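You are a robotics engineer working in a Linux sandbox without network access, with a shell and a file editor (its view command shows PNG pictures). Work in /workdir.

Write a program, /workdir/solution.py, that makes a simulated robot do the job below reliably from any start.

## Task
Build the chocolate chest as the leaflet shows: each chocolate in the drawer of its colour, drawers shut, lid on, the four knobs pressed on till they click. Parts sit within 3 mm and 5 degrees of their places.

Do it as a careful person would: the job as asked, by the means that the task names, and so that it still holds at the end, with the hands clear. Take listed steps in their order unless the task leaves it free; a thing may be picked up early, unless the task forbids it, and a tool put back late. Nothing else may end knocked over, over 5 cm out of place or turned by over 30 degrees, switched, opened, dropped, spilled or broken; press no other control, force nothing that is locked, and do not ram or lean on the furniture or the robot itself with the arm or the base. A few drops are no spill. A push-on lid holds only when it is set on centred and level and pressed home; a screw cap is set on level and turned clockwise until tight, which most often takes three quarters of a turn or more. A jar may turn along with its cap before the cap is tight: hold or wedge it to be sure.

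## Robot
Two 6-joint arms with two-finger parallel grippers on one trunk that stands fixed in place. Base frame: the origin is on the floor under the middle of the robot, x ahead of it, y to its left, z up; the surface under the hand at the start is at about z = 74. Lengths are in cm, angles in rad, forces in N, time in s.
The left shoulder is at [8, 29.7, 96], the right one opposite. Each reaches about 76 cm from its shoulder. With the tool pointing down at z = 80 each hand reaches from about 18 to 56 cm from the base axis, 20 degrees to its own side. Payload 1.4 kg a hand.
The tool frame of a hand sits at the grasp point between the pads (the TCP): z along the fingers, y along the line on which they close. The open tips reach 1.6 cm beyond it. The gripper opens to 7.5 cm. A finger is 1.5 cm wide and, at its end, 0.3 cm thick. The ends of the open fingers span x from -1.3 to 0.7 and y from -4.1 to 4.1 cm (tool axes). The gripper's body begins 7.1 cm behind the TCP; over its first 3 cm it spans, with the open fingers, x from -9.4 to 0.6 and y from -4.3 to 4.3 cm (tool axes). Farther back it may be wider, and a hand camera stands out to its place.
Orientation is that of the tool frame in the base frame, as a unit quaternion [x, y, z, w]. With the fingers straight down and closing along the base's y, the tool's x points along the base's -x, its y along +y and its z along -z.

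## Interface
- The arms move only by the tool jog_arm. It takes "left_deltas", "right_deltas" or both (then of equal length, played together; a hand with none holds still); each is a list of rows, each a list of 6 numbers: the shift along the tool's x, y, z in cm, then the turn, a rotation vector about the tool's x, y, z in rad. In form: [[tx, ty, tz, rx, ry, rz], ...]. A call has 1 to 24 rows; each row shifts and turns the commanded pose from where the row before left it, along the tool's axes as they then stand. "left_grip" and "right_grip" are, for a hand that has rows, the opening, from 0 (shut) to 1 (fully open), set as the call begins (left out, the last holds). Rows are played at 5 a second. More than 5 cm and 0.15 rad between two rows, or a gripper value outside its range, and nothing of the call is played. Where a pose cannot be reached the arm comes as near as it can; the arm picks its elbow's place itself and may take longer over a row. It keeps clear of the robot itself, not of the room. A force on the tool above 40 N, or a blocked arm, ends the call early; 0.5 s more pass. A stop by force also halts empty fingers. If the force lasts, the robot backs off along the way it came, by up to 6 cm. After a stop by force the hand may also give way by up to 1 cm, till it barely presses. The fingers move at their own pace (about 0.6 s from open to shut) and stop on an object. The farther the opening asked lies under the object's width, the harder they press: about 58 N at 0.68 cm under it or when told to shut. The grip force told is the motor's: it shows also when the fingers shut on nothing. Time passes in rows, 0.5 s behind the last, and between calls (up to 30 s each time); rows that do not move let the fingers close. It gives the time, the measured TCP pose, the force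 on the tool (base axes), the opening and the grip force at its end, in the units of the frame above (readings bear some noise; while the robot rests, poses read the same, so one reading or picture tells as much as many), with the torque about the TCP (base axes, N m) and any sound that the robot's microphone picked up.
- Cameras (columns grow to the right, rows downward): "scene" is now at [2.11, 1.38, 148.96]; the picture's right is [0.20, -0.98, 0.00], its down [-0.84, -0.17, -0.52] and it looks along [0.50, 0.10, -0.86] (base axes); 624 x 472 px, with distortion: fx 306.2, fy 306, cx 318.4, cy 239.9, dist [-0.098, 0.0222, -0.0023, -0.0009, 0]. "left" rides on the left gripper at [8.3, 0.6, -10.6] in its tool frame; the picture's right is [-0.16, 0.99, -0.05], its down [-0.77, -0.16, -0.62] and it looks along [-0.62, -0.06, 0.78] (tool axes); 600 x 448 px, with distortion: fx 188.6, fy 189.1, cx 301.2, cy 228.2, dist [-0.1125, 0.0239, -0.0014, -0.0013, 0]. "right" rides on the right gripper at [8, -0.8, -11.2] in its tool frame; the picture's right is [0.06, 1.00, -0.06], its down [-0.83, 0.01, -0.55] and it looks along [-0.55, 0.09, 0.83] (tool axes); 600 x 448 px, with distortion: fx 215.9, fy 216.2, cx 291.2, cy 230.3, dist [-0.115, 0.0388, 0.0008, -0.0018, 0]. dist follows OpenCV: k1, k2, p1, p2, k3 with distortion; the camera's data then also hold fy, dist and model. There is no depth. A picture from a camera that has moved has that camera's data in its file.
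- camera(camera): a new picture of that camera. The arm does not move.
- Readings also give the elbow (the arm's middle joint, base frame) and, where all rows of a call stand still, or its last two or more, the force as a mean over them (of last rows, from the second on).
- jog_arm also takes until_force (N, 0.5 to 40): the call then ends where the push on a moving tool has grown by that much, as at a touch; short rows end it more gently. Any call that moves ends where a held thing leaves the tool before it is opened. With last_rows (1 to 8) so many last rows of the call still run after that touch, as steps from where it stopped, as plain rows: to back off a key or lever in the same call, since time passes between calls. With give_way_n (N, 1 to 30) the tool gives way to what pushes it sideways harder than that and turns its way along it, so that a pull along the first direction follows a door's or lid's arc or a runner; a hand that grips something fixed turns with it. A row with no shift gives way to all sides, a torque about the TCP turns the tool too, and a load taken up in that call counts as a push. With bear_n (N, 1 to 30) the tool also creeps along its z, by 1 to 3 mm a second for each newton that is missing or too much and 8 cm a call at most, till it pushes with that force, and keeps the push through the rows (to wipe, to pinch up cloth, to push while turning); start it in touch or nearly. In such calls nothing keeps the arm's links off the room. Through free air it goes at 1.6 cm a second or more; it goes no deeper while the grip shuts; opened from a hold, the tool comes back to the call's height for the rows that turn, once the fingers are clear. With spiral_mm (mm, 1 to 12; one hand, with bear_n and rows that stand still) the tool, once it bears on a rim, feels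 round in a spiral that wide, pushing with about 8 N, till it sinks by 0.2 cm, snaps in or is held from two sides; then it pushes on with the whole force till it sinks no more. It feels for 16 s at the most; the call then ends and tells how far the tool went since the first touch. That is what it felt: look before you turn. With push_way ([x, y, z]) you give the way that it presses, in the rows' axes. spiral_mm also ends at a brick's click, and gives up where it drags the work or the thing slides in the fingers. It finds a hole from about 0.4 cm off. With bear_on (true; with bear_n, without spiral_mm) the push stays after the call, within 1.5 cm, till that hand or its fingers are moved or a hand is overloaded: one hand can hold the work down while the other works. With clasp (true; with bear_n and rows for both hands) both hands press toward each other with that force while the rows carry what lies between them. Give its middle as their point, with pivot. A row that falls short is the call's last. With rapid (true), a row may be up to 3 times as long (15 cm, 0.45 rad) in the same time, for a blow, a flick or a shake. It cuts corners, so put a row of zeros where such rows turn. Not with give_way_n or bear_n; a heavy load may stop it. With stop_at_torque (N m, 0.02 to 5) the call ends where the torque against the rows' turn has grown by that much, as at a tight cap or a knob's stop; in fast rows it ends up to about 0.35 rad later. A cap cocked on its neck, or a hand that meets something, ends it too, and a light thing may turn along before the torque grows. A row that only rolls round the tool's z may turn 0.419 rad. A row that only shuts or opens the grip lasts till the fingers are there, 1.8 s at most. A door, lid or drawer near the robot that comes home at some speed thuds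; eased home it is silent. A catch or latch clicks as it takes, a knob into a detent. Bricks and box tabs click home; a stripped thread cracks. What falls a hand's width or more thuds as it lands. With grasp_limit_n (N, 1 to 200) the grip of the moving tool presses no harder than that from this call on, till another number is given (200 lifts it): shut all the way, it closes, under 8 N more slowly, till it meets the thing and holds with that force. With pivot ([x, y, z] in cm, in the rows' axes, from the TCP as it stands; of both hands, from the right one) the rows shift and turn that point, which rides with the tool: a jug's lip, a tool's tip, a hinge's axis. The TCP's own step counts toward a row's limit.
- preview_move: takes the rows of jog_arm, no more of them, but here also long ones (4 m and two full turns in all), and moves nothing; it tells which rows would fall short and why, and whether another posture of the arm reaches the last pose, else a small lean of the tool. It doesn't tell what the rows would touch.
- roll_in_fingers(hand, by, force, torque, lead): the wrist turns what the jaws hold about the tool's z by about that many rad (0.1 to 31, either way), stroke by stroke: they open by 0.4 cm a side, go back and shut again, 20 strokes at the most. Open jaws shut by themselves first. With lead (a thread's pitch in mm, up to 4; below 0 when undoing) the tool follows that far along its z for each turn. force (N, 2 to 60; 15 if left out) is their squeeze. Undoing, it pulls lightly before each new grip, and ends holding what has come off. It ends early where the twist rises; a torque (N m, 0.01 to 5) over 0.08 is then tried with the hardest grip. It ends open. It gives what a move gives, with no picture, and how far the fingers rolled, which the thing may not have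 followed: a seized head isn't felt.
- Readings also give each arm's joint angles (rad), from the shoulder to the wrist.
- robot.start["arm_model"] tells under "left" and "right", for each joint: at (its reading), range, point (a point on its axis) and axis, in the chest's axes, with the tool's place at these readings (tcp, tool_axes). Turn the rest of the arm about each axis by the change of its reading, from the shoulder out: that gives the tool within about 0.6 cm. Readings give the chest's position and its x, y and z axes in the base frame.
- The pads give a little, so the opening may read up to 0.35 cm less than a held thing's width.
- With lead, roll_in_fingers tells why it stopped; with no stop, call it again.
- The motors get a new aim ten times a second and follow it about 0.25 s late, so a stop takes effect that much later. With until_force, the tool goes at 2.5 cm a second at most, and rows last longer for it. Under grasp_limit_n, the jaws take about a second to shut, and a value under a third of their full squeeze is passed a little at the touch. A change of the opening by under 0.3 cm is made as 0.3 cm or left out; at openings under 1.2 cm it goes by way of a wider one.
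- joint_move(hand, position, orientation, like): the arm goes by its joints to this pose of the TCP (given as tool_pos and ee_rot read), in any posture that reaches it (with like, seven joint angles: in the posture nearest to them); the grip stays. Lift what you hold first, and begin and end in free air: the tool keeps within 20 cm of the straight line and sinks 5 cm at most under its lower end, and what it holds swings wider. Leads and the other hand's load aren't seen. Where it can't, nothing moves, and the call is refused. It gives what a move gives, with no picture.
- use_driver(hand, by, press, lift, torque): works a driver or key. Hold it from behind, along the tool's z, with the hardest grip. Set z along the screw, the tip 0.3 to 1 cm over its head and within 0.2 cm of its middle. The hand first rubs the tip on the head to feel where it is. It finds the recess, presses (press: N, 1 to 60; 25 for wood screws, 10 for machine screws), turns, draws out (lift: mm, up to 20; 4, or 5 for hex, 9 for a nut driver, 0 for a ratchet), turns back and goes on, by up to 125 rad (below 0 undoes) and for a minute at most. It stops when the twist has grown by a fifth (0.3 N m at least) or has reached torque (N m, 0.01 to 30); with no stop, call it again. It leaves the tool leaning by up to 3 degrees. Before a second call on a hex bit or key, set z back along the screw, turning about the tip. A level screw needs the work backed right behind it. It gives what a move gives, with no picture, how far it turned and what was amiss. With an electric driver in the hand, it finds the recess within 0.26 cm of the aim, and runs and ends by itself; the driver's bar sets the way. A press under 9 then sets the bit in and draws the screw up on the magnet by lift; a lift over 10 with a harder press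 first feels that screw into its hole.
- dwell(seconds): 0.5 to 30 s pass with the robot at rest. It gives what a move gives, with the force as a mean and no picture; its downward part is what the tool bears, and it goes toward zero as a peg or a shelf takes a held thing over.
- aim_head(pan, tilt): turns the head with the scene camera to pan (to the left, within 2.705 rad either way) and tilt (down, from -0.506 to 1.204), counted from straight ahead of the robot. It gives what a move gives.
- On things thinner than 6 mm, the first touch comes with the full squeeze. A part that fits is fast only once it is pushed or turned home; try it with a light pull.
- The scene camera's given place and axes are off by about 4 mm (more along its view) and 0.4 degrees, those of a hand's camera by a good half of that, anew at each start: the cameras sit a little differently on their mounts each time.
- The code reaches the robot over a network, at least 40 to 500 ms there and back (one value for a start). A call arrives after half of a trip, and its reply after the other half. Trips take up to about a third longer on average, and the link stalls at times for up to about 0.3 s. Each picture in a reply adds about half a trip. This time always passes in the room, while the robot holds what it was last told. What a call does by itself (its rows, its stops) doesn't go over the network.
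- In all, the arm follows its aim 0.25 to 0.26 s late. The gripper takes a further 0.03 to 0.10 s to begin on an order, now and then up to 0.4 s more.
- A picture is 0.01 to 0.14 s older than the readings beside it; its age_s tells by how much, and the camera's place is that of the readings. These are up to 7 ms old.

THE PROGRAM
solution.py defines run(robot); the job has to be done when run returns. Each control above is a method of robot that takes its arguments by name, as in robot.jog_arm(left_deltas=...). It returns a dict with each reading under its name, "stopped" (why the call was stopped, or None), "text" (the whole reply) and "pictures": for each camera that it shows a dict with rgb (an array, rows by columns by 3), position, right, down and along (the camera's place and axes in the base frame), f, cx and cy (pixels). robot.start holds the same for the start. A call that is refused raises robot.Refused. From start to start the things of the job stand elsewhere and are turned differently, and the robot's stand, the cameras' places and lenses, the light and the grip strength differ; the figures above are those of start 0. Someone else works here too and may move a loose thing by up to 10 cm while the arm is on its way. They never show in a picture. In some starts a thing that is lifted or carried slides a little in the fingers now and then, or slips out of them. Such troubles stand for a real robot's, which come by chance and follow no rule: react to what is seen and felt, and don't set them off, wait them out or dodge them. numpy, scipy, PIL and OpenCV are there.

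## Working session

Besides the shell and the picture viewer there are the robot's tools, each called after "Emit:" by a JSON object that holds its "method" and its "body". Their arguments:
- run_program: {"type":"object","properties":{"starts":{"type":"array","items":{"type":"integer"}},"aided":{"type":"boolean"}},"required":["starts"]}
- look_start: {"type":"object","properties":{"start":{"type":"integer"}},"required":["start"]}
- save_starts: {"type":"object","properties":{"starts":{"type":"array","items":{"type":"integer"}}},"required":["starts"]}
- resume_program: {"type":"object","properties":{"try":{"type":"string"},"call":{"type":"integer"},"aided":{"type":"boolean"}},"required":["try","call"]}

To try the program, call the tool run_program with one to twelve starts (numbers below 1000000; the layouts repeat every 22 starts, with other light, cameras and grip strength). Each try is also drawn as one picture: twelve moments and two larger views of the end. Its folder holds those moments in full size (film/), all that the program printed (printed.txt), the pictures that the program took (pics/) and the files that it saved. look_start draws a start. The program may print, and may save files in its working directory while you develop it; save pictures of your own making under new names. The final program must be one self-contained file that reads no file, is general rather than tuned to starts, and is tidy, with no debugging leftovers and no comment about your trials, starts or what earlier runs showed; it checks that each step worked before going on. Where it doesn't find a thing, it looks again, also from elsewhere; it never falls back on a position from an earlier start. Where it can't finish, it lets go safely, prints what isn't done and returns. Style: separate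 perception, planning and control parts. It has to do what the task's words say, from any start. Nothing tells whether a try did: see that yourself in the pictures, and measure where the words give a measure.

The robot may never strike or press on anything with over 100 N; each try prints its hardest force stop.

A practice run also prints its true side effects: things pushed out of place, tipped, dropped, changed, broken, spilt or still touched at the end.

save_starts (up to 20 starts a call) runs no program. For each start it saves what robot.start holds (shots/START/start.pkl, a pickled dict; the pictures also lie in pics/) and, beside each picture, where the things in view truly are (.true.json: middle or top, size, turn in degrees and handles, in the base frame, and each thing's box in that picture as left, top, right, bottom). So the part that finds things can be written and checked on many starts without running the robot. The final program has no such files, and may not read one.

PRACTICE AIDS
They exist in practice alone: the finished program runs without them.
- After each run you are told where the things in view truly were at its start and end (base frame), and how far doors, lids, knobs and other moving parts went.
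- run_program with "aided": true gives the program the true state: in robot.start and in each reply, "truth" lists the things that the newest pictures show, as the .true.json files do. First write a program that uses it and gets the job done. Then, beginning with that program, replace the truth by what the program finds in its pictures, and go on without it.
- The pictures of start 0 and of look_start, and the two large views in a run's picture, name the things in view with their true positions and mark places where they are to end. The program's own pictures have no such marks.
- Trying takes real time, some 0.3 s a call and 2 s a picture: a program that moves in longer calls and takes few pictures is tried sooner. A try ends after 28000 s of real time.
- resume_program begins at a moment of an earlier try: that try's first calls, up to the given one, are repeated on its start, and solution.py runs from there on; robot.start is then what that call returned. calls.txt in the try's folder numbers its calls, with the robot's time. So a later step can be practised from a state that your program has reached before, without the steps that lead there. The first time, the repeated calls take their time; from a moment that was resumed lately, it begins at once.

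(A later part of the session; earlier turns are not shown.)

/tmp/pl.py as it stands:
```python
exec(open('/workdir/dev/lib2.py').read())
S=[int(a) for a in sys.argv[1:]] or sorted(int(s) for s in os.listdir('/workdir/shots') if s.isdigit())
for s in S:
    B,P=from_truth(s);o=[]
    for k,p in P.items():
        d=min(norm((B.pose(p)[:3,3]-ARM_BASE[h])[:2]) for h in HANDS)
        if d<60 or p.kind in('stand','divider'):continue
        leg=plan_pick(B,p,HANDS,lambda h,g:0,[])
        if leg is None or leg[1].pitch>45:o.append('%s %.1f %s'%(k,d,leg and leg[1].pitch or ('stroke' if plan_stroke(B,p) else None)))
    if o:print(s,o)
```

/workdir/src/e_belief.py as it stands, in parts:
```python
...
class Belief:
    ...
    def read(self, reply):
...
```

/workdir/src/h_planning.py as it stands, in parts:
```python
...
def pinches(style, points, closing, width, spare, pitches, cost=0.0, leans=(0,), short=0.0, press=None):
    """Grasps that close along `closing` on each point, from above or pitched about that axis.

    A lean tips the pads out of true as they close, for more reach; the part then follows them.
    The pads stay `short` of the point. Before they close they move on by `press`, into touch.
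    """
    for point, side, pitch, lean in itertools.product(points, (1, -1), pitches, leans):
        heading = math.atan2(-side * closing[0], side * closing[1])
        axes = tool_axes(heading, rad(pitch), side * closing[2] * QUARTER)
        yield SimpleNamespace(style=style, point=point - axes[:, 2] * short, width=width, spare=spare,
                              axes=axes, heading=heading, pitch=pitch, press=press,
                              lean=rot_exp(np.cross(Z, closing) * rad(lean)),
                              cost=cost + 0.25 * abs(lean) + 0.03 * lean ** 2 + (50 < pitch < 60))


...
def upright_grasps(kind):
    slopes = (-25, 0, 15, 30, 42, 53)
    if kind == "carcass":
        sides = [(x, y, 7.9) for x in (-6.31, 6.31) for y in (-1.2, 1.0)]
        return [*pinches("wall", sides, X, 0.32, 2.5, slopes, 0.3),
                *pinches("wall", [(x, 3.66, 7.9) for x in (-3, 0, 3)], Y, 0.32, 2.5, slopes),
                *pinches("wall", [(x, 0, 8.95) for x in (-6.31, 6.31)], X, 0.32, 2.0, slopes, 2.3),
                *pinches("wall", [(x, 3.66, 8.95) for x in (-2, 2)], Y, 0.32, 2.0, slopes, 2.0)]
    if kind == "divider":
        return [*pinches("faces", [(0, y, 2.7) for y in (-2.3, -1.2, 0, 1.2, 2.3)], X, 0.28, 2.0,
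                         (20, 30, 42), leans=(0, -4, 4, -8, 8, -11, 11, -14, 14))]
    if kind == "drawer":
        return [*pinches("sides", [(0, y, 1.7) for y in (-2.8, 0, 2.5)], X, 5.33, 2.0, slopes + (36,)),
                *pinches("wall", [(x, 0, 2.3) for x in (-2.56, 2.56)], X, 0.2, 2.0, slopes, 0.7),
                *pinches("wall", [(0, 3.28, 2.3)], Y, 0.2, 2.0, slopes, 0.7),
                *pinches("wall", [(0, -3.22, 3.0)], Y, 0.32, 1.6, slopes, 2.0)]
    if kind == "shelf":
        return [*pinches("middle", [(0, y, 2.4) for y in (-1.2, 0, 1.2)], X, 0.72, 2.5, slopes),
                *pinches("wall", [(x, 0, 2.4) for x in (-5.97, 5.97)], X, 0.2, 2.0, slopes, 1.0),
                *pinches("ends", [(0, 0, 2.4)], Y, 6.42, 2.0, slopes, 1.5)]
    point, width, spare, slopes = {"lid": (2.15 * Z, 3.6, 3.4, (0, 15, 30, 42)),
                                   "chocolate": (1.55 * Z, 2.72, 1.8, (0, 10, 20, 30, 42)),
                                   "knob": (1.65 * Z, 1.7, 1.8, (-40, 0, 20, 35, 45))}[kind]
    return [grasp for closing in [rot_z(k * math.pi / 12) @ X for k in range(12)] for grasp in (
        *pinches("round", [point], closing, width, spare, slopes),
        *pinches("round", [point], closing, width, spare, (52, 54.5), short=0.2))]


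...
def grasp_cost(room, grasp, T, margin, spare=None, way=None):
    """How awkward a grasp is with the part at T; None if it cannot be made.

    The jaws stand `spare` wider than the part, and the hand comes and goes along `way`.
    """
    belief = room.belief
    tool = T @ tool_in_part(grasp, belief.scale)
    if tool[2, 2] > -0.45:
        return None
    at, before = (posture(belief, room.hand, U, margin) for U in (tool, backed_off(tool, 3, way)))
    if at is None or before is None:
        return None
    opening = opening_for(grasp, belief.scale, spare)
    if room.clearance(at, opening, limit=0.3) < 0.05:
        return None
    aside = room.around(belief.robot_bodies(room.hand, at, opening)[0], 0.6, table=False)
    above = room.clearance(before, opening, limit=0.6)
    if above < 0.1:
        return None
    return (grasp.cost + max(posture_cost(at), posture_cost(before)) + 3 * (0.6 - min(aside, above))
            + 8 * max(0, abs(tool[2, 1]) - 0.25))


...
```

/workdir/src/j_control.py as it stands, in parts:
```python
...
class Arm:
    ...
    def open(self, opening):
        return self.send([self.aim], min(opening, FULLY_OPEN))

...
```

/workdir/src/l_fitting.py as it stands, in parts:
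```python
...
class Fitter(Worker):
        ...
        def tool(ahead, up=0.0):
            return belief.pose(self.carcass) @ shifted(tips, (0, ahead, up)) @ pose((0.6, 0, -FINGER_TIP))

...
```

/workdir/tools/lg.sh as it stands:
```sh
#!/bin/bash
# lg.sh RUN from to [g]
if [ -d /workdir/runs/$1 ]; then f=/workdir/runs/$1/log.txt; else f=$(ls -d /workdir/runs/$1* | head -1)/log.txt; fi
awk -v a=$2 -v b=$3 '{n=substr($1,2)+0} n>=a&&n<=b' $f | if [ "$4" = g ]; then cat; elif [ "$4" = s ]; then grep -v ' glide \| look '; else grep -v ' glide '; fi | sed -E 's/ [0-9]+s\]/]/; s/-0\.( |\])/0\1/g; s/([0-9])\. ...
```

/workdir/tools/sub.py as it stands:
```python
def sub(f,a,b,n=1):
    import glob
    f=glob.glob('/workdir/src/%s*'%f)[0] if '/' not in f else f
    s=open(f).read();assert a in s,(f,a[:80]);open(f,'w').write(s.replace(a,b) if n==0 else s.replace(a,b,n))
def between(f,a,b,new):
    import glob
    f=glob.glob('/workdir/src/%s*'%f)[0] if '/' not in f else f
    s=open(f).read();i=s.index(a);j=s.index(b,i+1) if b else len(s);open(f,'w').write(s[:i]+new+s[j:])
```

```bash
cd /workdir; cat > /tmp/e.py <<'E'
exec(open('tools/sub.py').read())
sub('h_',''' + (50 < pitch < 60))''',''')''')
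sub('h_','''        *pinches("round", [point], closing, width, spare, (52, 54.5), short=0.2))]''','''        *pinches("round", [point], closing, width, spare, (48, 52, 54.5), short=0.2))]''')
sub('h_','''            + 8 * max(0, abs(tool[2, 1]) - 0.25))''','''            + 8 * max(0, abs(tool[2, 1]) - 0.25) + 20 * max(0, tool[2, 2] + 0.7))''')
E
python3 /tmp/e.py; python3 /tmp/pl.py; tools/lg.sh 046_start45 480 520 | cut -c1-170; echo ....; tools/lg.sh 046_start45 835 925 s| cut -c1-170
```

```text
1 ['blue chocolate 66.3 48']
7 ['blue chocolate 70.3 54.5']
10 ['green chocolate 70.4 54.5']
19 ['purple drawer 64.4 53', 'purple chocolate 65.5 48']
23 ['blue chocolate 66.3 48']
45 ['blue chocolate 66.3 48']
51 ['blue chocolate 70.3 52']
54 ['green chocolate 70.4 54.5']
73 ['blue chocolate 70.3 54.5']
76 ['green chocolate 70.4 52']
95 ['blue chocolate 70.3 54.5']
98 ['green chocolate 70.4 52']
305 ['purple chocolate 65.5 48', 'knob4 66.9 48']
[482] look l [0.1 0.1 0.8 0.1 0.1 0] 4 | red choc 0 0.00 0.00 0.00 [0 0 0 0 0 0] | red drawer 1 0.74 0.53 0.10 [0 0 0 0 0 0] | carcass 1 0.83 0.97 0.89 [0 0 0 0 0 0]
[486] look l [0.4 0.4 0.3 0 -0.1 0.1] 4 | red choc 0 0.00 0.00 0.00 [0 0 0 0 0 0] | red drawer 1 0.85 0.58 0.11 [0 0 0 0 0 0] | carcass 1 0.83 0.98 0.90 [0 0 0 0 0 0]
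[486] STEER red choc [-0.2 1.2] True [-1.1 0.3 1] [-1.1 0.3 1] F [0 1 1]
[488] look l [0.2 0.5 1.1 -0.1 0.1 0] 4 | red choc 0 0.00 0.00 0.00 [0 0 0 0 0 0] | red drawer 1 0.67 0.61 0.08 [0 0 0 0 0 0] | carcass 1 0.85 0.97 0.90 [0 0 0 0 0 0]
[490] look l [0.2 0.5 0.8 0 0.1 0] 3 | red choc 0 0.00 0.00 0.00 [0 0 0 0 0 0] | red drawer 0 0.50 0.58 0.11 [0 0 0 0 0 0] | carcass 1 0.89 0.97 0.90 [0 0 0 0 0 0]
[490] STEER red choc [-0.2 0.45] False [-6.3 1.1 3.3] [-6.3 1.1 3.3] F [1 1 3]
[492] look l [-0.3 -0.3 -0.3 0.1 -0.1 0] 5 | red choc 1 1.00 1.00 0.96 [-0.4 0.1 0.1 0.5 1.9 0] | red drawer 1 0.66 0.92 0.43 [0 0 0 0 0 0] | carcass 1 0.87 0.96 0.80 [0 
[497] look l [0.3 -0.1 1.1 -0.1 0.1 0.1] 5 | red choc 1 0.77 1.00 0.95 [-0.5 0.1 0.1 0 0.1 0] | red drawer 1 0.74 0.85 0.29 [0 0 0 0 0 0] | carcass 1 0.82 0.95 0.80 [0 0 
[497] STEER red choc [-0.2 3.4] True [0.3 -0.5 -2] [0.3 -0.5 -2] F [0 0 0]
[501] look l [0.2 0.5 1.2 0 0.1 0] 4 | red choc 0 0.00 0.00 0.00 [0 0 0 0 0 0] | red drawer 1 0.73 0.58 0.09 [0 0 0 0 0 0] | carcass 1 0.86 0.95 0.89 [0 0 0 0 0 0]
[506] look l [0.2 -0.2 0.5 0 0 0] 4 | red choc 0 0.00 0.00 0.00 [0 0 0 0 0 0] | red drawer 1 0.76 0.68 0.08 [0 0 0 0 0 0] | carcass 1 0.86 0.97 0.89 [0 0 0 0 0 0]
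[508] look l [0.5 0 0.8 0 0.1 0.1] 4 | red choc 0 0.00 0.00 0.00 [0 0 0 0 0 0] | red drawer 1 0.78 0.61 0.08 [0 0 0 0 0 0] | carcass 1 0.87 0.96 0.88 [0 0 0 0 0 0]
[513] look l [0.2 0.1 0.4 0 0 0] 5 | red choc 1 0.78 1.00 0.36 [0.1 0 0 -0.1 -0.3 0] | red drawer 1 0.89 0.71 0.10 [0 0 0 0 0 0] | carcass 1 0.84 0.92 0.90 [0 0 0 0 0 0]
[513] STEER red choc [-0.2 1.2] False [-2 -0.7 0.2] [-2 -0.7 0.2] F [0 2 0]
[514] PRINT Setback: the red choc does not go in.
[514] SETDOWN red choc [52 18] 0 [0 0 1]
[519] look l [1.1 -0.4 -0.6 0.1 -0.1 0.1] 5 | red choc 1 1.00 1.00 0.96 [-0.1 0 0.1 -0.1 -0.4 0]
....
[836] STEER blue choc [-0.2 0.45] False [0.1 3.1 4] [0.1 3.1 4] F [-1 1 2]
[840] STEER blue choc [-0.2 3.4] True [0.5 0.1 0.4] [0.5 0.1 0.4] F [0 0 0]
[849] STEER blue choc [-0.2 1.2] True [-0.3 -0.4 0] [-0.3 -0.4 0] F [-1 0 1]
[853] STEER blue choc [-0.2 0.45] False [0.3 2.8 4.3] [0.3 2.8 4.3] F [0 0 3]
[857] STEER blue choc [-0.2 3.4] True [0.4 -0.9 0.1] [0.4 -0.9 0.1] F [0 0 0]
[859] STEER blue choc [-0.2 1.2] True [-0.1 -0.3 -0.3] [-0.1 -0.3 -0.3] F [0 0 0]
[863] STEER blue choc [-0.2 0.45] False [-0.3 2.3 3.7] [-0.3 2.3 3.7] F [0 1 1]
[867] STEER blue choc [-0.2 3.4] True [-0.1 1 -0.8] [-0.1 1 -0.8] F [0 0 0]
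[869] STEER blue choc [-0.2 1.2] True [0.4 -0.3 0.6] [0.4 -0.3 0.6] F [-1 1 1]
[873] STEER blue choc [-0.2 0.45] False [0.3 3.4 4.6] [0.3 3.4 4.6] F [0 1 1]
[874] PRINT Setback: the blue choc does not go in.
[874] SETDOWN blue choc [38 26] 0 [0 0 1]
[884] LOOKAT [46 4 79]
[893] SURVEY missing ['blue choc'] wall [0.01 -1 0 58.14] off []
[893] LOOKAT [46 4 76]
[897] FIND blue choc False 1s true (23.3, -20.0, 0)
[897] LOOKAT [46 4 80]
[899] FIND blue choc True 1.4 [50.4 5.9 10.8] -31 up [0 1 0] 010:1.61 1s true (25.4, -20.0, 0)
[899] LOOKAT [50 5 84]
[902] FIND blue choc True 1.57 [66.2 -39.5 1.4] -176 up [0 1 0] 010:1.82 00-1:1.79 0s true (69.6, -20.0, 0)
[906] SURVEY missing [] wall [0.01 -1 0 58.14] off ['blue choc 69.6 0']
[906] PICK blue choc right ends [0.11 0.1 1.14] -130 0 at [66.2 -39.5 1.4] -176 up [0 1 0]
[909] FIND blue choc True 1.45 [66.4 -41.3 1.4] -178 up [0 1 0] 010:1.82 00-1:1.79 0s true (71.4, -20.0, 0)
[909] PICK blue choc right ends [0.11 0.1 1.14] -130 0 at [66.4 -41.3 1.4] -178 up [0 1 0]
[911] FIND blue choc True 1.53 [66.4 -41.3 1.4] -177 up [0 1 0] 010:1.82 00-1:1.79 0s true (71.4, -20.0, 0)
[913] FIND blue choc True 1.43 [66.4 -41.4 1.4] -176 up [0 1 0] 010:1.82 00-1:1.79 0s true (71.5, -20.0, 0)
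[917] RELAX right [17 63 -1 31 -43 5]
[920] RELAX right [18 62 3 26 -41 4]
[923] PRINT Setback: the hand does not get to the blue choc.
```

```bash
cd /workdir; sed -n 76,290p src/g_search.py; python3 tools/ov.py 046_start45 1 400 3 899 902 911 >/dev/null
```

```text
def match_shapes(view, shape, colour, others, poses, middle):
    """Slide the shape at each pose over the picture; gives overlaps and poses."""
    lens, back, scale = view.lens, inv(view.camera()[0]), view.belief.scale
    centre, depth = lens.project(apply(back, middle)), apply(back, middle)[2]
    corners = np.vstack([apply(back @ T, shape.boxes.reshape(-1, 3) * scale) for T in poses])
    if corners[:, 2].min() < NEAR:
        return []
    step = max(abs(lens.project(corners) - centre).max() / 13, 0.4)
    level = int(np.clip(math.log2(step) + 0.3, 0, 4))
    window, patch = (centre + np.mgrid[-n:n + 1, -n:n + 1].T * step for n in (27, 17))
    near = [b for b in others if may_hide((shape, back @ poses[0], 2 * scale), b)]
    stage = view.stage(near or others[:1])
    distance, shown = (a.reshape(55, 55) for a in stage.cast(window.reshape(-1, 2))[:2])
    open_view = ((distance > depth) & lookup(lens.valid, window)).astype("f4")
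    bare = open_view * (shown < 0)
    mat = bare * sample(view.colour_map(COLOUR["table"], level), window / 2 ** level)
    charts, found = {}, []

    def overlap(chart, mask):
        return cv2.matchTemplate(chart, mask.astype("f4"), cv2.TM_CCORR)

    for T in poses:
        model = view.stage([(shape, back @ T, scale)])
        colours = model.colours[model.cast(patch.reshape(-1, 2))[1]].reshape(35, 35)
        weights = np.where(colours == COLOUR["table"], 0, TELLING[colours])
        hits = 0
        for c in {colour, *np.unique(colours[weights > 0])}:
            if c not in charts:
                charts[c] = (sample(view.colour_map(c, level), window / 2 ** level) * open_view
                             * (stage.colours[shown] != c))
            hits = hits + overlap(charts[c], weights * (colours == c))
        body = (colours != COLOUR["table"]).astype("u1")
        rim = (cv2.dilate(body, np.ones((9, 9), "u1")) - body) * TELLING[colour]
        score = hits / (overlap(0.3 + 0.7 * open_view, weights) + overlap(charts[colour], rim) + 1)
        score *= overlap(mat, rim) >= 0.25 * overlap(bare, rim) - 4
        _, best, _, place = cv2.minMaxLoc(score)
        spot = on_level(view, centre + (np.array(place) - 10) * step, middle[2] - view.belief.table)
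        found.append((best, shifted(T, spot - middle)))
    return found


def sightings(view, part, shape, others, table):
    """Pixels where a patch of the part's colour and of a likely size lies over the table."""
    corners = shape.boxes[shape.colours == part.colour].reshape(-1, 3)
    size = np.prod(np.ptp(corners, axis=0).clip(1.5) * view.belief.scale) ** (1 / 3)
    join = {"carcass": 6, "lid": 6, "shelf": -3}.get(part.kind, 0)
    for pixel, area in zip(*blobs(view, part.colour, others, join)):
        spot = on_level(view, pixel, shape.middle[2])
        share = area / (size * view.lens.f / apply(inv(view.camera()[0]), spot)[2]) ** 2
        if area >= 6 and 0.1 < share < 6 and inside(table, spot) > -1:
            yield pixel


def headings(part, R):
    """The turn R at all yaws in which the part looks different."""
    level = abs(R[2, 2]) > 0.99
    count = 24 if not level or part.kind == "carcass" else 1 if part.is_round else 12
    return [rot_z(k * math.pi / 12) @ R for k in range(count)]


def levels_under(view, pixel, others):
    """Heights of what a thing that is seen at a pixel may lie on: the table, or other parts."""
    pixels, camera = pixel + np.mgrid[-6:7:6, -6:7:6].reshape(2, -1).T, view.camera()[0]
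    depth, shown, normals = view.stage(others).cast(pixels)
    heights = apply(camera, view.lens.rays(pixels) * depth[:, None])[:, 2] - view.belief.table
    return {0.0, *heights[(shown >= 0) & (normals @ camera[2, :3] > 0.99) & (heights < 12)].round(1)}


def sign_of_foot(view, part, T):
    """From -1 to 1: whether a round part at T (in the camera's frame) shows its foot, if it should.

    A knob has its dark socket there, and a chocolate is evenly lit.
    """
    angles = np.arange(12) * math.pi / 6
    rings = np.c_[np.cos(angles), np.sin(angles), 0 * angles] * np.c_[[0.1, 0.35, 0.62, 0.8]][..., None]
    pixels = view.lens.project(apply(T, rings * part.shape.high[0] * view.belief.scale))
    light = np.log(sample(view.hsv, pixels)[..., 2] + 10)
    if part.kind == "knob":
        sign = ramp(np.median(light[2]) - light[0].min(), 0.1, 0.4)
    else:
        sign = ramp(light.std(), 0.12, 0.04)
    return (2 * sign - 1) * ramp(unit(T[:3, 3]) @ T[:3, 2], 0.3, 0.6)


Guess = namedtuple("Guess", "score merit pose askew")
FOOT_WEIGHT = {"knob": 0.3, "chocolate": 0.12}


def weigh(view, part, shape, others, T, overlap, askew):
    """Fit a shape from the pose T on. Unless askew, it keeps its height and its side up."""
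    belief, back = view.belief, inv(view.camera()[0])
    doubt = [0.9, 0.9, 0.9, 0.18, 0.18, 0.18] if askew else [0.6, 0.6, 0.3, 0.01, 0.01, 0.12]
    loose = np.vstack([adjoint(back @ pose(apply(T, shape.middle))) * doubt, np.zeros(6)])
    spread = loose @ loose.T + np.diag([0] * 6 + [belief.cov[0, 0]])
    fit = Fit(view, (shape, back @ T, belief.scale), others, spread)
    found = inv(back) @ fit.placed()[1]
    if not askew:
        pixel = view.lens.project(apply(back, found[:3, 3]))
        found = pose(on_level(view, pixel, T[2, 3] - belief.table),
                     rot_z(yaw_of(found @ inv(T))) @ T[:3, :3])
    hint = FOOT_WEIGHT[part.kind] * sign_of_foot(view, part, fit.placed()[1]) if part.is_round else 0
    return Guess(fit.merit + overlap / 2 + hint, fit.merit, found, askew)


def guesses(view, part, table, turns, spot=None):
    """Poses in which a view may show a part that lies in one of some ways, or (None) askew.

    With a spot, only the patches nearest to it are tried.
    """
    belief, scale, shape = view.belief, view.belief.scale, joined(view.belief.pieces(part))
    others = [body for thing, body in view.bodies().items() if thing not in belief.family(part)]
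    groups = ([headings(part, R) for R in turns] if turns
              else Rotation.random(1200, random_state=0).as_matrix().reshape(4, -1, 3, 3))
    pixels, matches = list(sightings(view, part, shape, others, table)), []
    if spot is not None:
        expected = view.lens.project(apply(inv(view.camera()[0]), spot))
        pixels = sorted(pixels, key=lambda pixel: norm(pixel - expected))[:1 if part.located else 3]
    for pixel, group in itertools.product(pixels, groups):
        rise = np.mean([apply(resting(shape, R, scale), shape.middle * scale)[2] for R in group[:20]])
        levels = levels_under(view, pixel, others) if turns else (0.5, 3.5, 7)
        for level in levels if part.tumbled else [0]:
            middle = on_level(view, pixel, level + rise)
            poses = [pose(middle - R @ shape.middle * scale, R) for R in group]
            found = match_shapes(view, shape, part.colour, others, poses, middle)
            matches += sorted(found, key=lambda match: -match[0])[:6 if turns else 15]
    matches = sorted(matches, key=lambda match: -match[0])[:8 * len(turns) if turns else 60]
    if part.located and matches and not turns:
        matches.append((matches[0][0], belief.pose(part)))
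    weighed = [weigh(view, part, shape, others, T, overlap, not turns)
               for overlap, T in matches if overlap > 0.45]
    return [guess for guess in weighed if guess.merit]


def half_turns(belief, plate, T):
    """The four poses in which a plate takes up the same room as at T."""
    middle = pose(plate.shape.middle * belief.scale)
    return [T @ middle @ pose(R=R) @ inv(middle)
            for R in (UPRIGHT, rot_x(math.pi), rot_y(math.pi), rot_z(math.pi))]


def adopt(view, part, guess):
    T, askew = guess.pose, guess.askew
    if part.kind == "divider":
        T = max(half_turns(view.belief, part, T), key=lambda U: U[2, 2])
        askew = askew or T[2, 2] > 0.5
    sigma = ANY_WAY * 0.6 if askew else ON_TABLE * 0.8
    view.belief.put(part, None, shifted(T, -Z * view.belief.table), sigma)
    part.facing = 0.0
    track_part(view, part, 0.0)


def find(view, part, table):
    """Search a view for a part that stands upright."""
    found = guesses(view, part, table, [UPRIGHT])
    if found:
        adopt(view, part, max(found, key=lambda guess: guess.score))


def is_alike(part, T, U):
    """Whether two poses of a part are about the same, as far as its outline tells."""
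    _, along, up = np.sum(T[:3, :3] * U[:3, :3], axis=0)
    return (norm(apply(T, part.shape.middle) - apply(U, part.shape.middle)) < 1.2
            and (abs(up) if part.kind == "divider" else up) > 0.92
            and (part.is_round or abs(along) > 0.95))


def gap_to_others(belief, part, T, shrink=0.0):
    """The distance, up to 1 cm, from a part at T that is made smaller by `shrink` to the others."""
    scale = belief.scale * (1 - shrink / part.shape.radius)
    body = part.shape, T @ pose(part.shape.middle * (belief.scale - scale)), scale
    return min(gap_between(body, (p.shape, belief.pose(p), belief.scale), 1.0)
               for p in belief.located() if p.root() is not part)


def make_out(view, part, table, spot=None):
    """Search a close view for a part that may lie in any way, near a spot or its known place.

    Plain ways get the preference, and so do those that the last views have shown, too.
    """
    def rank(guess):
        earlier = [max([1.3] + [old.score for old in olds if is_alike(part, old.pose, guess.pose)])
                   for olds in part.glimpses]
        plain = (0.1 if part.tumbled else 0.3) * (tilt_of(guess.pose) < 0.1) - 0.2 * guess.askew
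        overlaps = gap_to_others(belief, part, guess.pose, 0.8) < -0.05
        far = max(0, norm(apply(guess.pose, part.shape.middle) - spot) - 5)
        return np.mean([guess.score, *earlier]) + plain - 0.4 * overlaps - 0.04 * far

    belief = view.belief
    if spot is None:
        spot = apply(belief.pose(part), part.shape.middle)
    found = guesses(view, part, table, [UPRIGHT, *TIPPED[part.kind]], spot)
    if part.tumbled and not part.is_round and all(guess.merit < 1.6 for guess in found):
        found += [guess for guess in guesses(view, part, table, None, spot)
                  if guess.merit > 1.3 and gap_to_others(belief, part, guess.pose) < 0.8]
        if part.located and view.confirms(part):
            found.append(Guess(view.fits[part].merit + 0.4, 0, belief.pose(part), True))
    if found:
        best, part.glimpses = max(found, key=rank), [found, *part.glimpses[:2]]
        if not (part.located and view.confirms(part) and is_alike(part, belief.pose(part), best.pose)):
            adopt(view, part, best)
    return part.located and view.confirms(part)


def spot_in_drawer(view, part, drawer):
    """Where in an open drawer a patch like a small part stands out; None if nowhere."""
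    placed, lens = view.bodies(), view.lens
    placed.pop(part, None)
    spots = np.mgrid[-2.2:2.3:0.2, -2.8:2.9:0.2, 1.7:2].reshape(3, -1).T
    points = apply(placed[drawer][1], spots * view.belief.scale)
    depth = view.stage(list(placed.values())).cast(lens.project(points))[0]
    seen = lens.sees(points) & (depth > points[:, 2])
    hsv = lookup(view.hsv, lens.project(points[seen]))
    vivid, choices = likeness(hsv, part.colour) * vividness(hsv), [(0.14, None)]
    for spot in spots[::3]:
        apart = norm(spots[seen] - spot, axis=1) / part.shape.high[0]
```

View /tmp/ov.png

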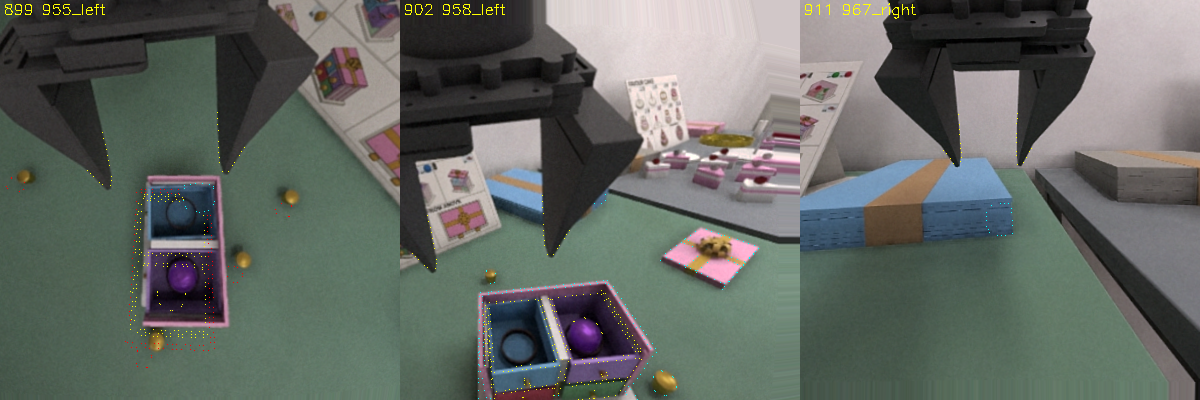

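```bash
cd /workdir; cat src/f_tracker.py; sed -n 290,306p src/g_search.py; python3 tools/ov.py 046_start45 2 400 3 857 859 863 477 486 490 >/dev/null
```

```text
# =============================================================================
# Perception 3: fitting the models to a picture
# =============================================================================

TELLING = np.array([0.3, 0.5, 1, 1, 1, 1, 1, 1, 0.4, 0.6, 0], np.float32)
FACING_SURE = 1.0
HALF_TURN = pose(R=rot_z(math.pi))


class View:
    """One picture, taken while the robot stood as the belief has it."""

    def __init__(self, belief, name, lens, shot):
        self.belief, self.name, self.lens = belief, name, lens
        self.told, self.image = camera_pose(shot), lens.develop(shot["rgb"])
        self.hsv = to_hsv(cv2.GaussianBlur(self.image, (0, 0), 0.7))
        self.cache, self.fits, self.focus = {}, {}, ()

    def camera(self):
        return self.belief.camera(self.name, self.told)

    def colour_map(self, colour, level=0):
        """Likeness to a colour, halved in size `level` times."""
        if (colour, level) not in self.cache:
            self.cache[colour, level] = (cv2.pyrDown(self.colour_map(colour, level - 1)) if level
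                                         else likeness(self.hsv, colour))
        return self.cache[colour, level]

    def bodies(self):
        """All that may show, as {thing: (shape, pose in the camera's frame, scale)}."""
        belief, back = self.belief, inv(self.camera()[0])
        placed = {part: (part.shape, back @ belief.pose(part), belief.scale)
                  for part in belief.located()}
        for hand in HANDS:
            for i, (shape, T, _) in enumerate(belief.robot_bodies(hand)):
                if i == 0 or hand != self.name:
                    placed[(hand, i) if i else hand] = (shape, back @ T, 1)
        return placed

    def stage(self, placed):
        return Stage(self.lens, placed, inv(self.camera()[0]) @ pose(Z * (self.belief.table + MAT)))

    def confirms(self, part):
        return part in self.fits and self.fits[part].good

    def denies(self, part):
        return part in self.fits and not self.fits[part].good and self.fits[part].shown > 0.35


def may_hide(body, other_body):
    (a, near), (b, far) = ((apply(T, s.middle * k), s.radius * k) for s, T, k in (body, other_body))
    cones = sum(math.asin(r / norm(c)) if r < norm(c) else math.pi for c, r in ((a, near), (b, far)))
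    return math.acos(np.clip(unit(a) @ unit(b), -1, 1)) < cones + 0.1


class Fit:
    """Fits one body to a view. `spread` is the covariance of its twist and growth."""

    def __init__(self, view, body, others, spread, search=True):
        self.view, self.body, self.spread = view, body, spread
        self.others = [b for b in others if may_hide(body, b)]
        self.mat = inv(view.camera()[0]) @ pose(Z * (view.belief.table + MAT))
        self.change = np.zeros(7)
        self.good, self.support, self.fill, self.shown, self.surface = False, 0.0, 0.0, 0.0, None
        if not self.trace():
            return
        doubt = self.doubt() * search
        if doubt > 2.0:
            self.lock_on(doubt)
            if not self.trace():
                return
        if doubt > 1.0:
            self.snap(5)
            self.snap(4)
            if not self.trace():
                return
        self.snap(3)
        self.snap(2)
        self.judge()

    def placed(self):
        shape, T, scale = self.body
        return shape, twist(self.change[:6]) @ T, scale * (1 + self.change[6])

    def trace(self):
        shape, T, _ = self.placed()
        lens = self.view.lens
        self.zoom = lens.f / max(norm(apply(T, shape.middle)), 8.0)
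        self.stage = Stage(lens, [self.placed()] + self.others, self.mat)
        self.spacing = np.clip(self.zoom * shape.radius / 20, 1.2, 5.0)
        self.outline = self.stage.outline(0, self.spacing)
        self.traced_at = self.change.copy()
        self.motion = pixel_jacobian(lens, self.outline.points, T[:3, 3])
        self.across = np.einsum("ni,nik->nk", self.outline.normals, self.motion)
        return len(self.across) >= 8

    def doubt(self):
        return math.sqrt(np.mean(np.sum(self.across @ self.spread * self.across, axis=1)))

    def lock_on(self, doubt):
        """A random search, from blurred to sharp, for the pose that puts the colours right."""
        pick = slice(None, None, len(self.across) // 90 + 1)
        o, rng = self.outline, np.random.default_rng(0)
        top = int(np.clip(math.log2(min(doubt, self.zoom * self.body[0].radius / 2)), 1, 4))
        spread, prior = self.spread * 2, np.linalg.pinv(self.spread, hermitian=True)
        for level in np.round(np.linspace(top, 0, 6)).astype(int):
            values, vectors = np.linalg.eigh(spread)
            trials = self.change + rng.normal(size=(300, 7)) * np.sqrt(abs(values)) @ vectors.T
            pixels = (o.pixels[pick] + np.einsum("nik,mk->mni", self.motion[pick], trials))
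            pixels, score = pixels / 2 ** level, 0
            for colour in np.unique([o.before[pick], o.after[pick]]):
                sign = (o.after[pick] == colour) * 1.0 - (o.before[pick] == colour)
                if TELLING[colour] and sign.any():
                    step, at = (o.normals[pick] * sign[:, None])[sign != 0] * 1.2, pixels[:, sign != 0]
                    chart = self.view.colour_map(colour, level)
                    score = score + TELLING[colour] * (sample(chart, at + step)
                                                       - 0.8 * sample(chart, at - step)).sum(axis=1)
            score = score / pixels.shape[1] - 0.002 * np.sum(trials @ prior * trials, axis=1)
            best = trials[np.argsort(-score)[:24]]
            self.change, spread = best[:10].mean(axis=0), np.cov(best.T) + 0.08 * spread

    def snap(self, reach):
        """Pull the outline onto the nearest fitting edges."""
        moved = SimpleNamespace(**vars(self.outline))
        moved.pixels = moved.pixels + self.motion @ (self.change - self.traced_at)
        offsets, quality = match_edges(self.view.image, moved, reach)
        J, aim = self.across, offsets + self.across @ self.change
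        weight = min(1.0, 1.5 / math.sqrt(len(J))) / (0.4 ** 2 + (0.02 * self.zoom) ** 2)
        for width in (reach * 0.7, reach * 0.5, reach * 0.4, reach * 0.4):
            w = weight * quality / (1 + ((aim - J @ self.change) / width) ** 2) ** 2
            self.information, self.pull = J.T * w @ J, J.T * w @ aim
            self.change = self.spread @ np.linalg.solve(
                np.eye(7) + self.information @ self.spread, self.pull)
        self.misses = np.where(quality > 0.25, aim - J @ self.change, np.inf)
        zoom = np.maximum(self.view.lens.f / self.outline.points[:, 2] - 5, self.zoom)
        self.matched = abs(self.misses) < 0.8 + 0.02 * zoom

    def judge(self):
        """Share of the edges found, share of the surface in the right colour, share unhidden."""
        stage, count = self.stage, len(self.body[0].solids)
        low = np.maximum(stage.low[:count].min(axis=0), -200)
        high = np.minimum(stage.high[:count].max(axis=0), np.add(stage.lens.size, 200))
        pixels = low + (high - low) * (np.mgrid[:18, :18].reshape(2, -1).T + 0.5) / 18
        shown = stage.cast(pixels)[1]
        own = (stage.body[shown] == 0) & lookup(stage.lens.valid, pixels)
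        alone = Stage(stage.lens, stage.placed[:1], self.mat).cast(pixels)[1] >= 0
        colours = stage.colours[shown[own]]
        fit = likeness(lookup(self.view.hsv, pixels[own]), colours)
        self.fill = (fit * TELLING[colours]).sum() / max(TELLING[colours].sum(), 1e-6)
        self.fill = min(1.0, self.fill + 0.15 * self.body[0].is_round.all())
        self.shown, self.surface = own.sum() / max(alone.sum(), 1), pixels[own]
        _, cell, crowd = np.unique(self.outline.pixels // self.spacing @ (1, 1j),
                                   return_inverse=True, return_counts=True)
        sure = np.where(self.outline.polarity == 0, 1.0, 0.3) * self.outline.points[:, 2] / crowd[cell]
        self.support = (self.matched * sure).sum() / sure.sum()
        self.good = self.support > 0.45 and self.fill > 0.5 and self.support + self.fill > 1.2

    def mottle(self):
        """Share of the flat outer faces that is much darker or lighter than the rest of its face."""
        stage, (shape, T, scale) = self.stage, self.placed()
        depth, shown, normals = stage.cast(self.surface)
        points = stage.lens.rays(self.surface) * depth[:, None] - apply(T, shape.middle * scale)
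        height = np.sum(points * normals, axis=1)
        faces = np.unique(np.c_[stage.colours[shown], normals, height].round(2), axis=0,
                          return_inverse=True)[1].ravel()
        light = np.log(lookup(self.view.hsv, self.surface)[:, 2] + 10)
        usual = np.array([np.median(light[faces == face]) for face in range(faces.max() + 1)])
        odd = ramp(abs(light - usual[faces]), 0.1, 0.3)
        return np.mean(odd * (height > 0) * ~shape.is_round[shown])

    @cached_property
    def merit(self):
        """From 0 to 2. Round things look much alike from all sides, so there the bar is higher."""
        if not self.good:
            return 0.0
        if not self.body[0].is_round.all():
            return self.support + self.fill - self.mottle()
        misses = (self.misses - np.median(self.misses[self.matched])) / (0.25 + 0.025 * self.zoom)
        return np.mean(1 / (1 + misses ** 2)) + self.fill

    def surprise(self, spread):
        """How badly the fit goes with a tighter spread (a chi-square)."""
        free = self.change
        bound = spread @ np.linalg.solve(np.eye(7) + self.information @ spread, self.pull)
        return (bound @ (self.pull - self.information @ bound)
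                + (free - bound) @ (2 * self.pull - self.information @ (free + bound)))


def relative(view, thing):
    """How a thing's twist in the camera's frame, and its growth, depend on the state."""
    belief, (camera, camera_J) = view.belief, view.camera()
    growth = belief.columns("scale", [[isinstance(thing, Part) / belief.scale]])
    return np.vstack([adjoint(inv(camera)) @ (belief.frame(thing)[1] - camera_J), growth])


def freedom(part):
    if part.parent in HANDS:
        return ON_PADS + np.array([0, 0.1, 0, 0.1, 0, 0.1]) * (part.kind == "lid")
    if part.parent is None:
        return ON_TABLE
    return ON_RUNNERS if part.kind == "drawer" else ANY_WAY


def check_facing(view, drawer):
    """Weigh which end of a drawer shows the gold peg, and turn the model round if need be."""
    placed = view.bodies()
    _, T, scale = placed[drawer]
    lens, stage = view.lens, view.stage(list(placed.values()))
    for sign, end in ((1, T), (-1, T @ HALF_TURN)):
        peg = apply(end, (PEG[:3, 3] - Y * 0.3) * scale)
        face = apply(end, (PEG[:3, 3] + [(x, -0.02, z) for x in (-1.5, 1.5) for z in (-0.5, 0, 0.5)])
                     * scale)
        points = np.vstack([peg, face])
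        size = 0.4 * lens.f / peg[2]
        if (-unit(peg) @ -end[:3, 1] < 0.25 or size < 2.2 or not lens.sees(points).all()
                or (stage.cast(lens.project(points))[0] < points[:, 2] - 0.8).any()):
            continue
        spots = lens.project(peg) + np.mgrid[-5:6, -5:6].T * size / 5
        plain = np.median(sample(view.image, lens.project(face)[None])[0], axis=0)
        basis = np.c_[plain, unit(np.array([1.0, 0.8, 0.35])) * norm(plain)]
        gold = np.linalg.lstsq(basis, sample(view.image, spots).reshape(-1, 3).T, rcond=None)[0][1]
        gold = gold.reshape(11, 11) / (0.45 if drawer.flavour == "red" else 0.18)
        if gold[::10, ::10].max() < 1:
            drawer.facing += sign * np.clip(2 * gold[2:9, 2:9].max() - 2, -1, 1) * min(size / 3, 2)
    if drawer.facing < 0:
        drawer.local = drawer.local @ HALF_TURN
    drawer.facing = min(abs(drawer.facing), 2.5)


def track_part(view, part, slack):
    """Fit a part that may have shifted by about `slack`, and update the belief.

    What it carries is fitted along with it, as far as that is not in focus itself.
    """
    belief, J, placed = view.belief, relative(view, part), view.bodies()
    movers = {part} if view.confirms(part.root()) else {part, part.root()}
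    spread = J @ belief.cov @ J.T
    loose = np.hstack([J[:, belief.slots[m]] * freedom(m) * slack for m in movers])
    body = joined(belief.pieces(part, view.focus)), *placed[part][1:]
    others = [placed[thing] for thing in placed if thing not in belief.family(part, view.focus)]
    fit = Fit(view, body, others, spread * 1.5 + loose @ loose.T, slack > 0)
    if fit.good:
        if fit.surprise(spread) > 16:
            for mover in movers:
                belief.loosen(mover, freedom(mover) * max(slack, 0.2))
        belief.update(J, fit.information, fit.pull)
        if part.kind == "drawer" and part.root() is part:
            check_facing(view, part)
    view.fits[part] = fit
    return fit.good


def track_fingers(view):
    """The hand's own fingers tell how its camera sits on the bracket."""
    belief, J, placed = view.belief, relative(view, view.name), view.bodies()
    fit = Fit(view, placed.pop(view.name), list(placed.values()), J @ belief.cov @ J.T)
    if fit.good:
        belief.update(J, fit.information * 0.3, fit.pull * 0.3)
    view.fits[view.name] = fit


def track(view, focus=(), most=7):
    """Update the belief by the parts in focus and the other parts that show best."""
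    belief, placed = view.belief, view.bodies()
    view.focus, sizes = focus, {}
    for part in belief.located():
        shape, T, scale = placed[part]
        points = apply(T, shape.skin[::len(shape.skin) // 40 + 1] * scale)
        share = view.lens.sees(points).mean()
        edge_on = part.kind == "divider" and part.parent == view.name and abs(part.local[1, 0]) > 0.7
        if shape.traced.any() and not edge_on and share > (0.1 if part in focus else 0.5):
            sizes[part] = share * shape.radius / norm(points.mean(axis=0))
    for rank, part in enumerate(sorted(sizes, key=lambda p: (p.root() is not p, -sizes[p]))):
        if part in focus:
            track_part(view, part, 0.08) or track_part(view, part, 0.7)
        elif rank < most and part.root() is part:
            track_part(view, part, 0.04)
        apart = norm(spots[seen] - spot, axis=1) / part.shape.high[0]
        patch, rest = vivid[apart < 0.7], vivid[apart > 1.25]
        if len(patch) > 25 * part.shape.high[0] ** 2 and len(rest) > 120:
            choices.append((patch.mean() - np.percentile(rest, 80), spot))
    return max(choices, key=lambda choice: choice[0])[1]


def find_in_drawers(view, part):
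    """Whether a small part is seen to have fallen into a drawer."""
    for drawer in view.belief.located():
        if part.is_round and drawer.kind == "drawer" and view.confirms(drawer.root()):
            spot = spot_in_drawer(view, part, drawer)
            if spot is not None:
                view.belief.put(part, drawer, pose(spot - part.shape.middle), ANY_WAY * 0.3)
                return True
    return False
```

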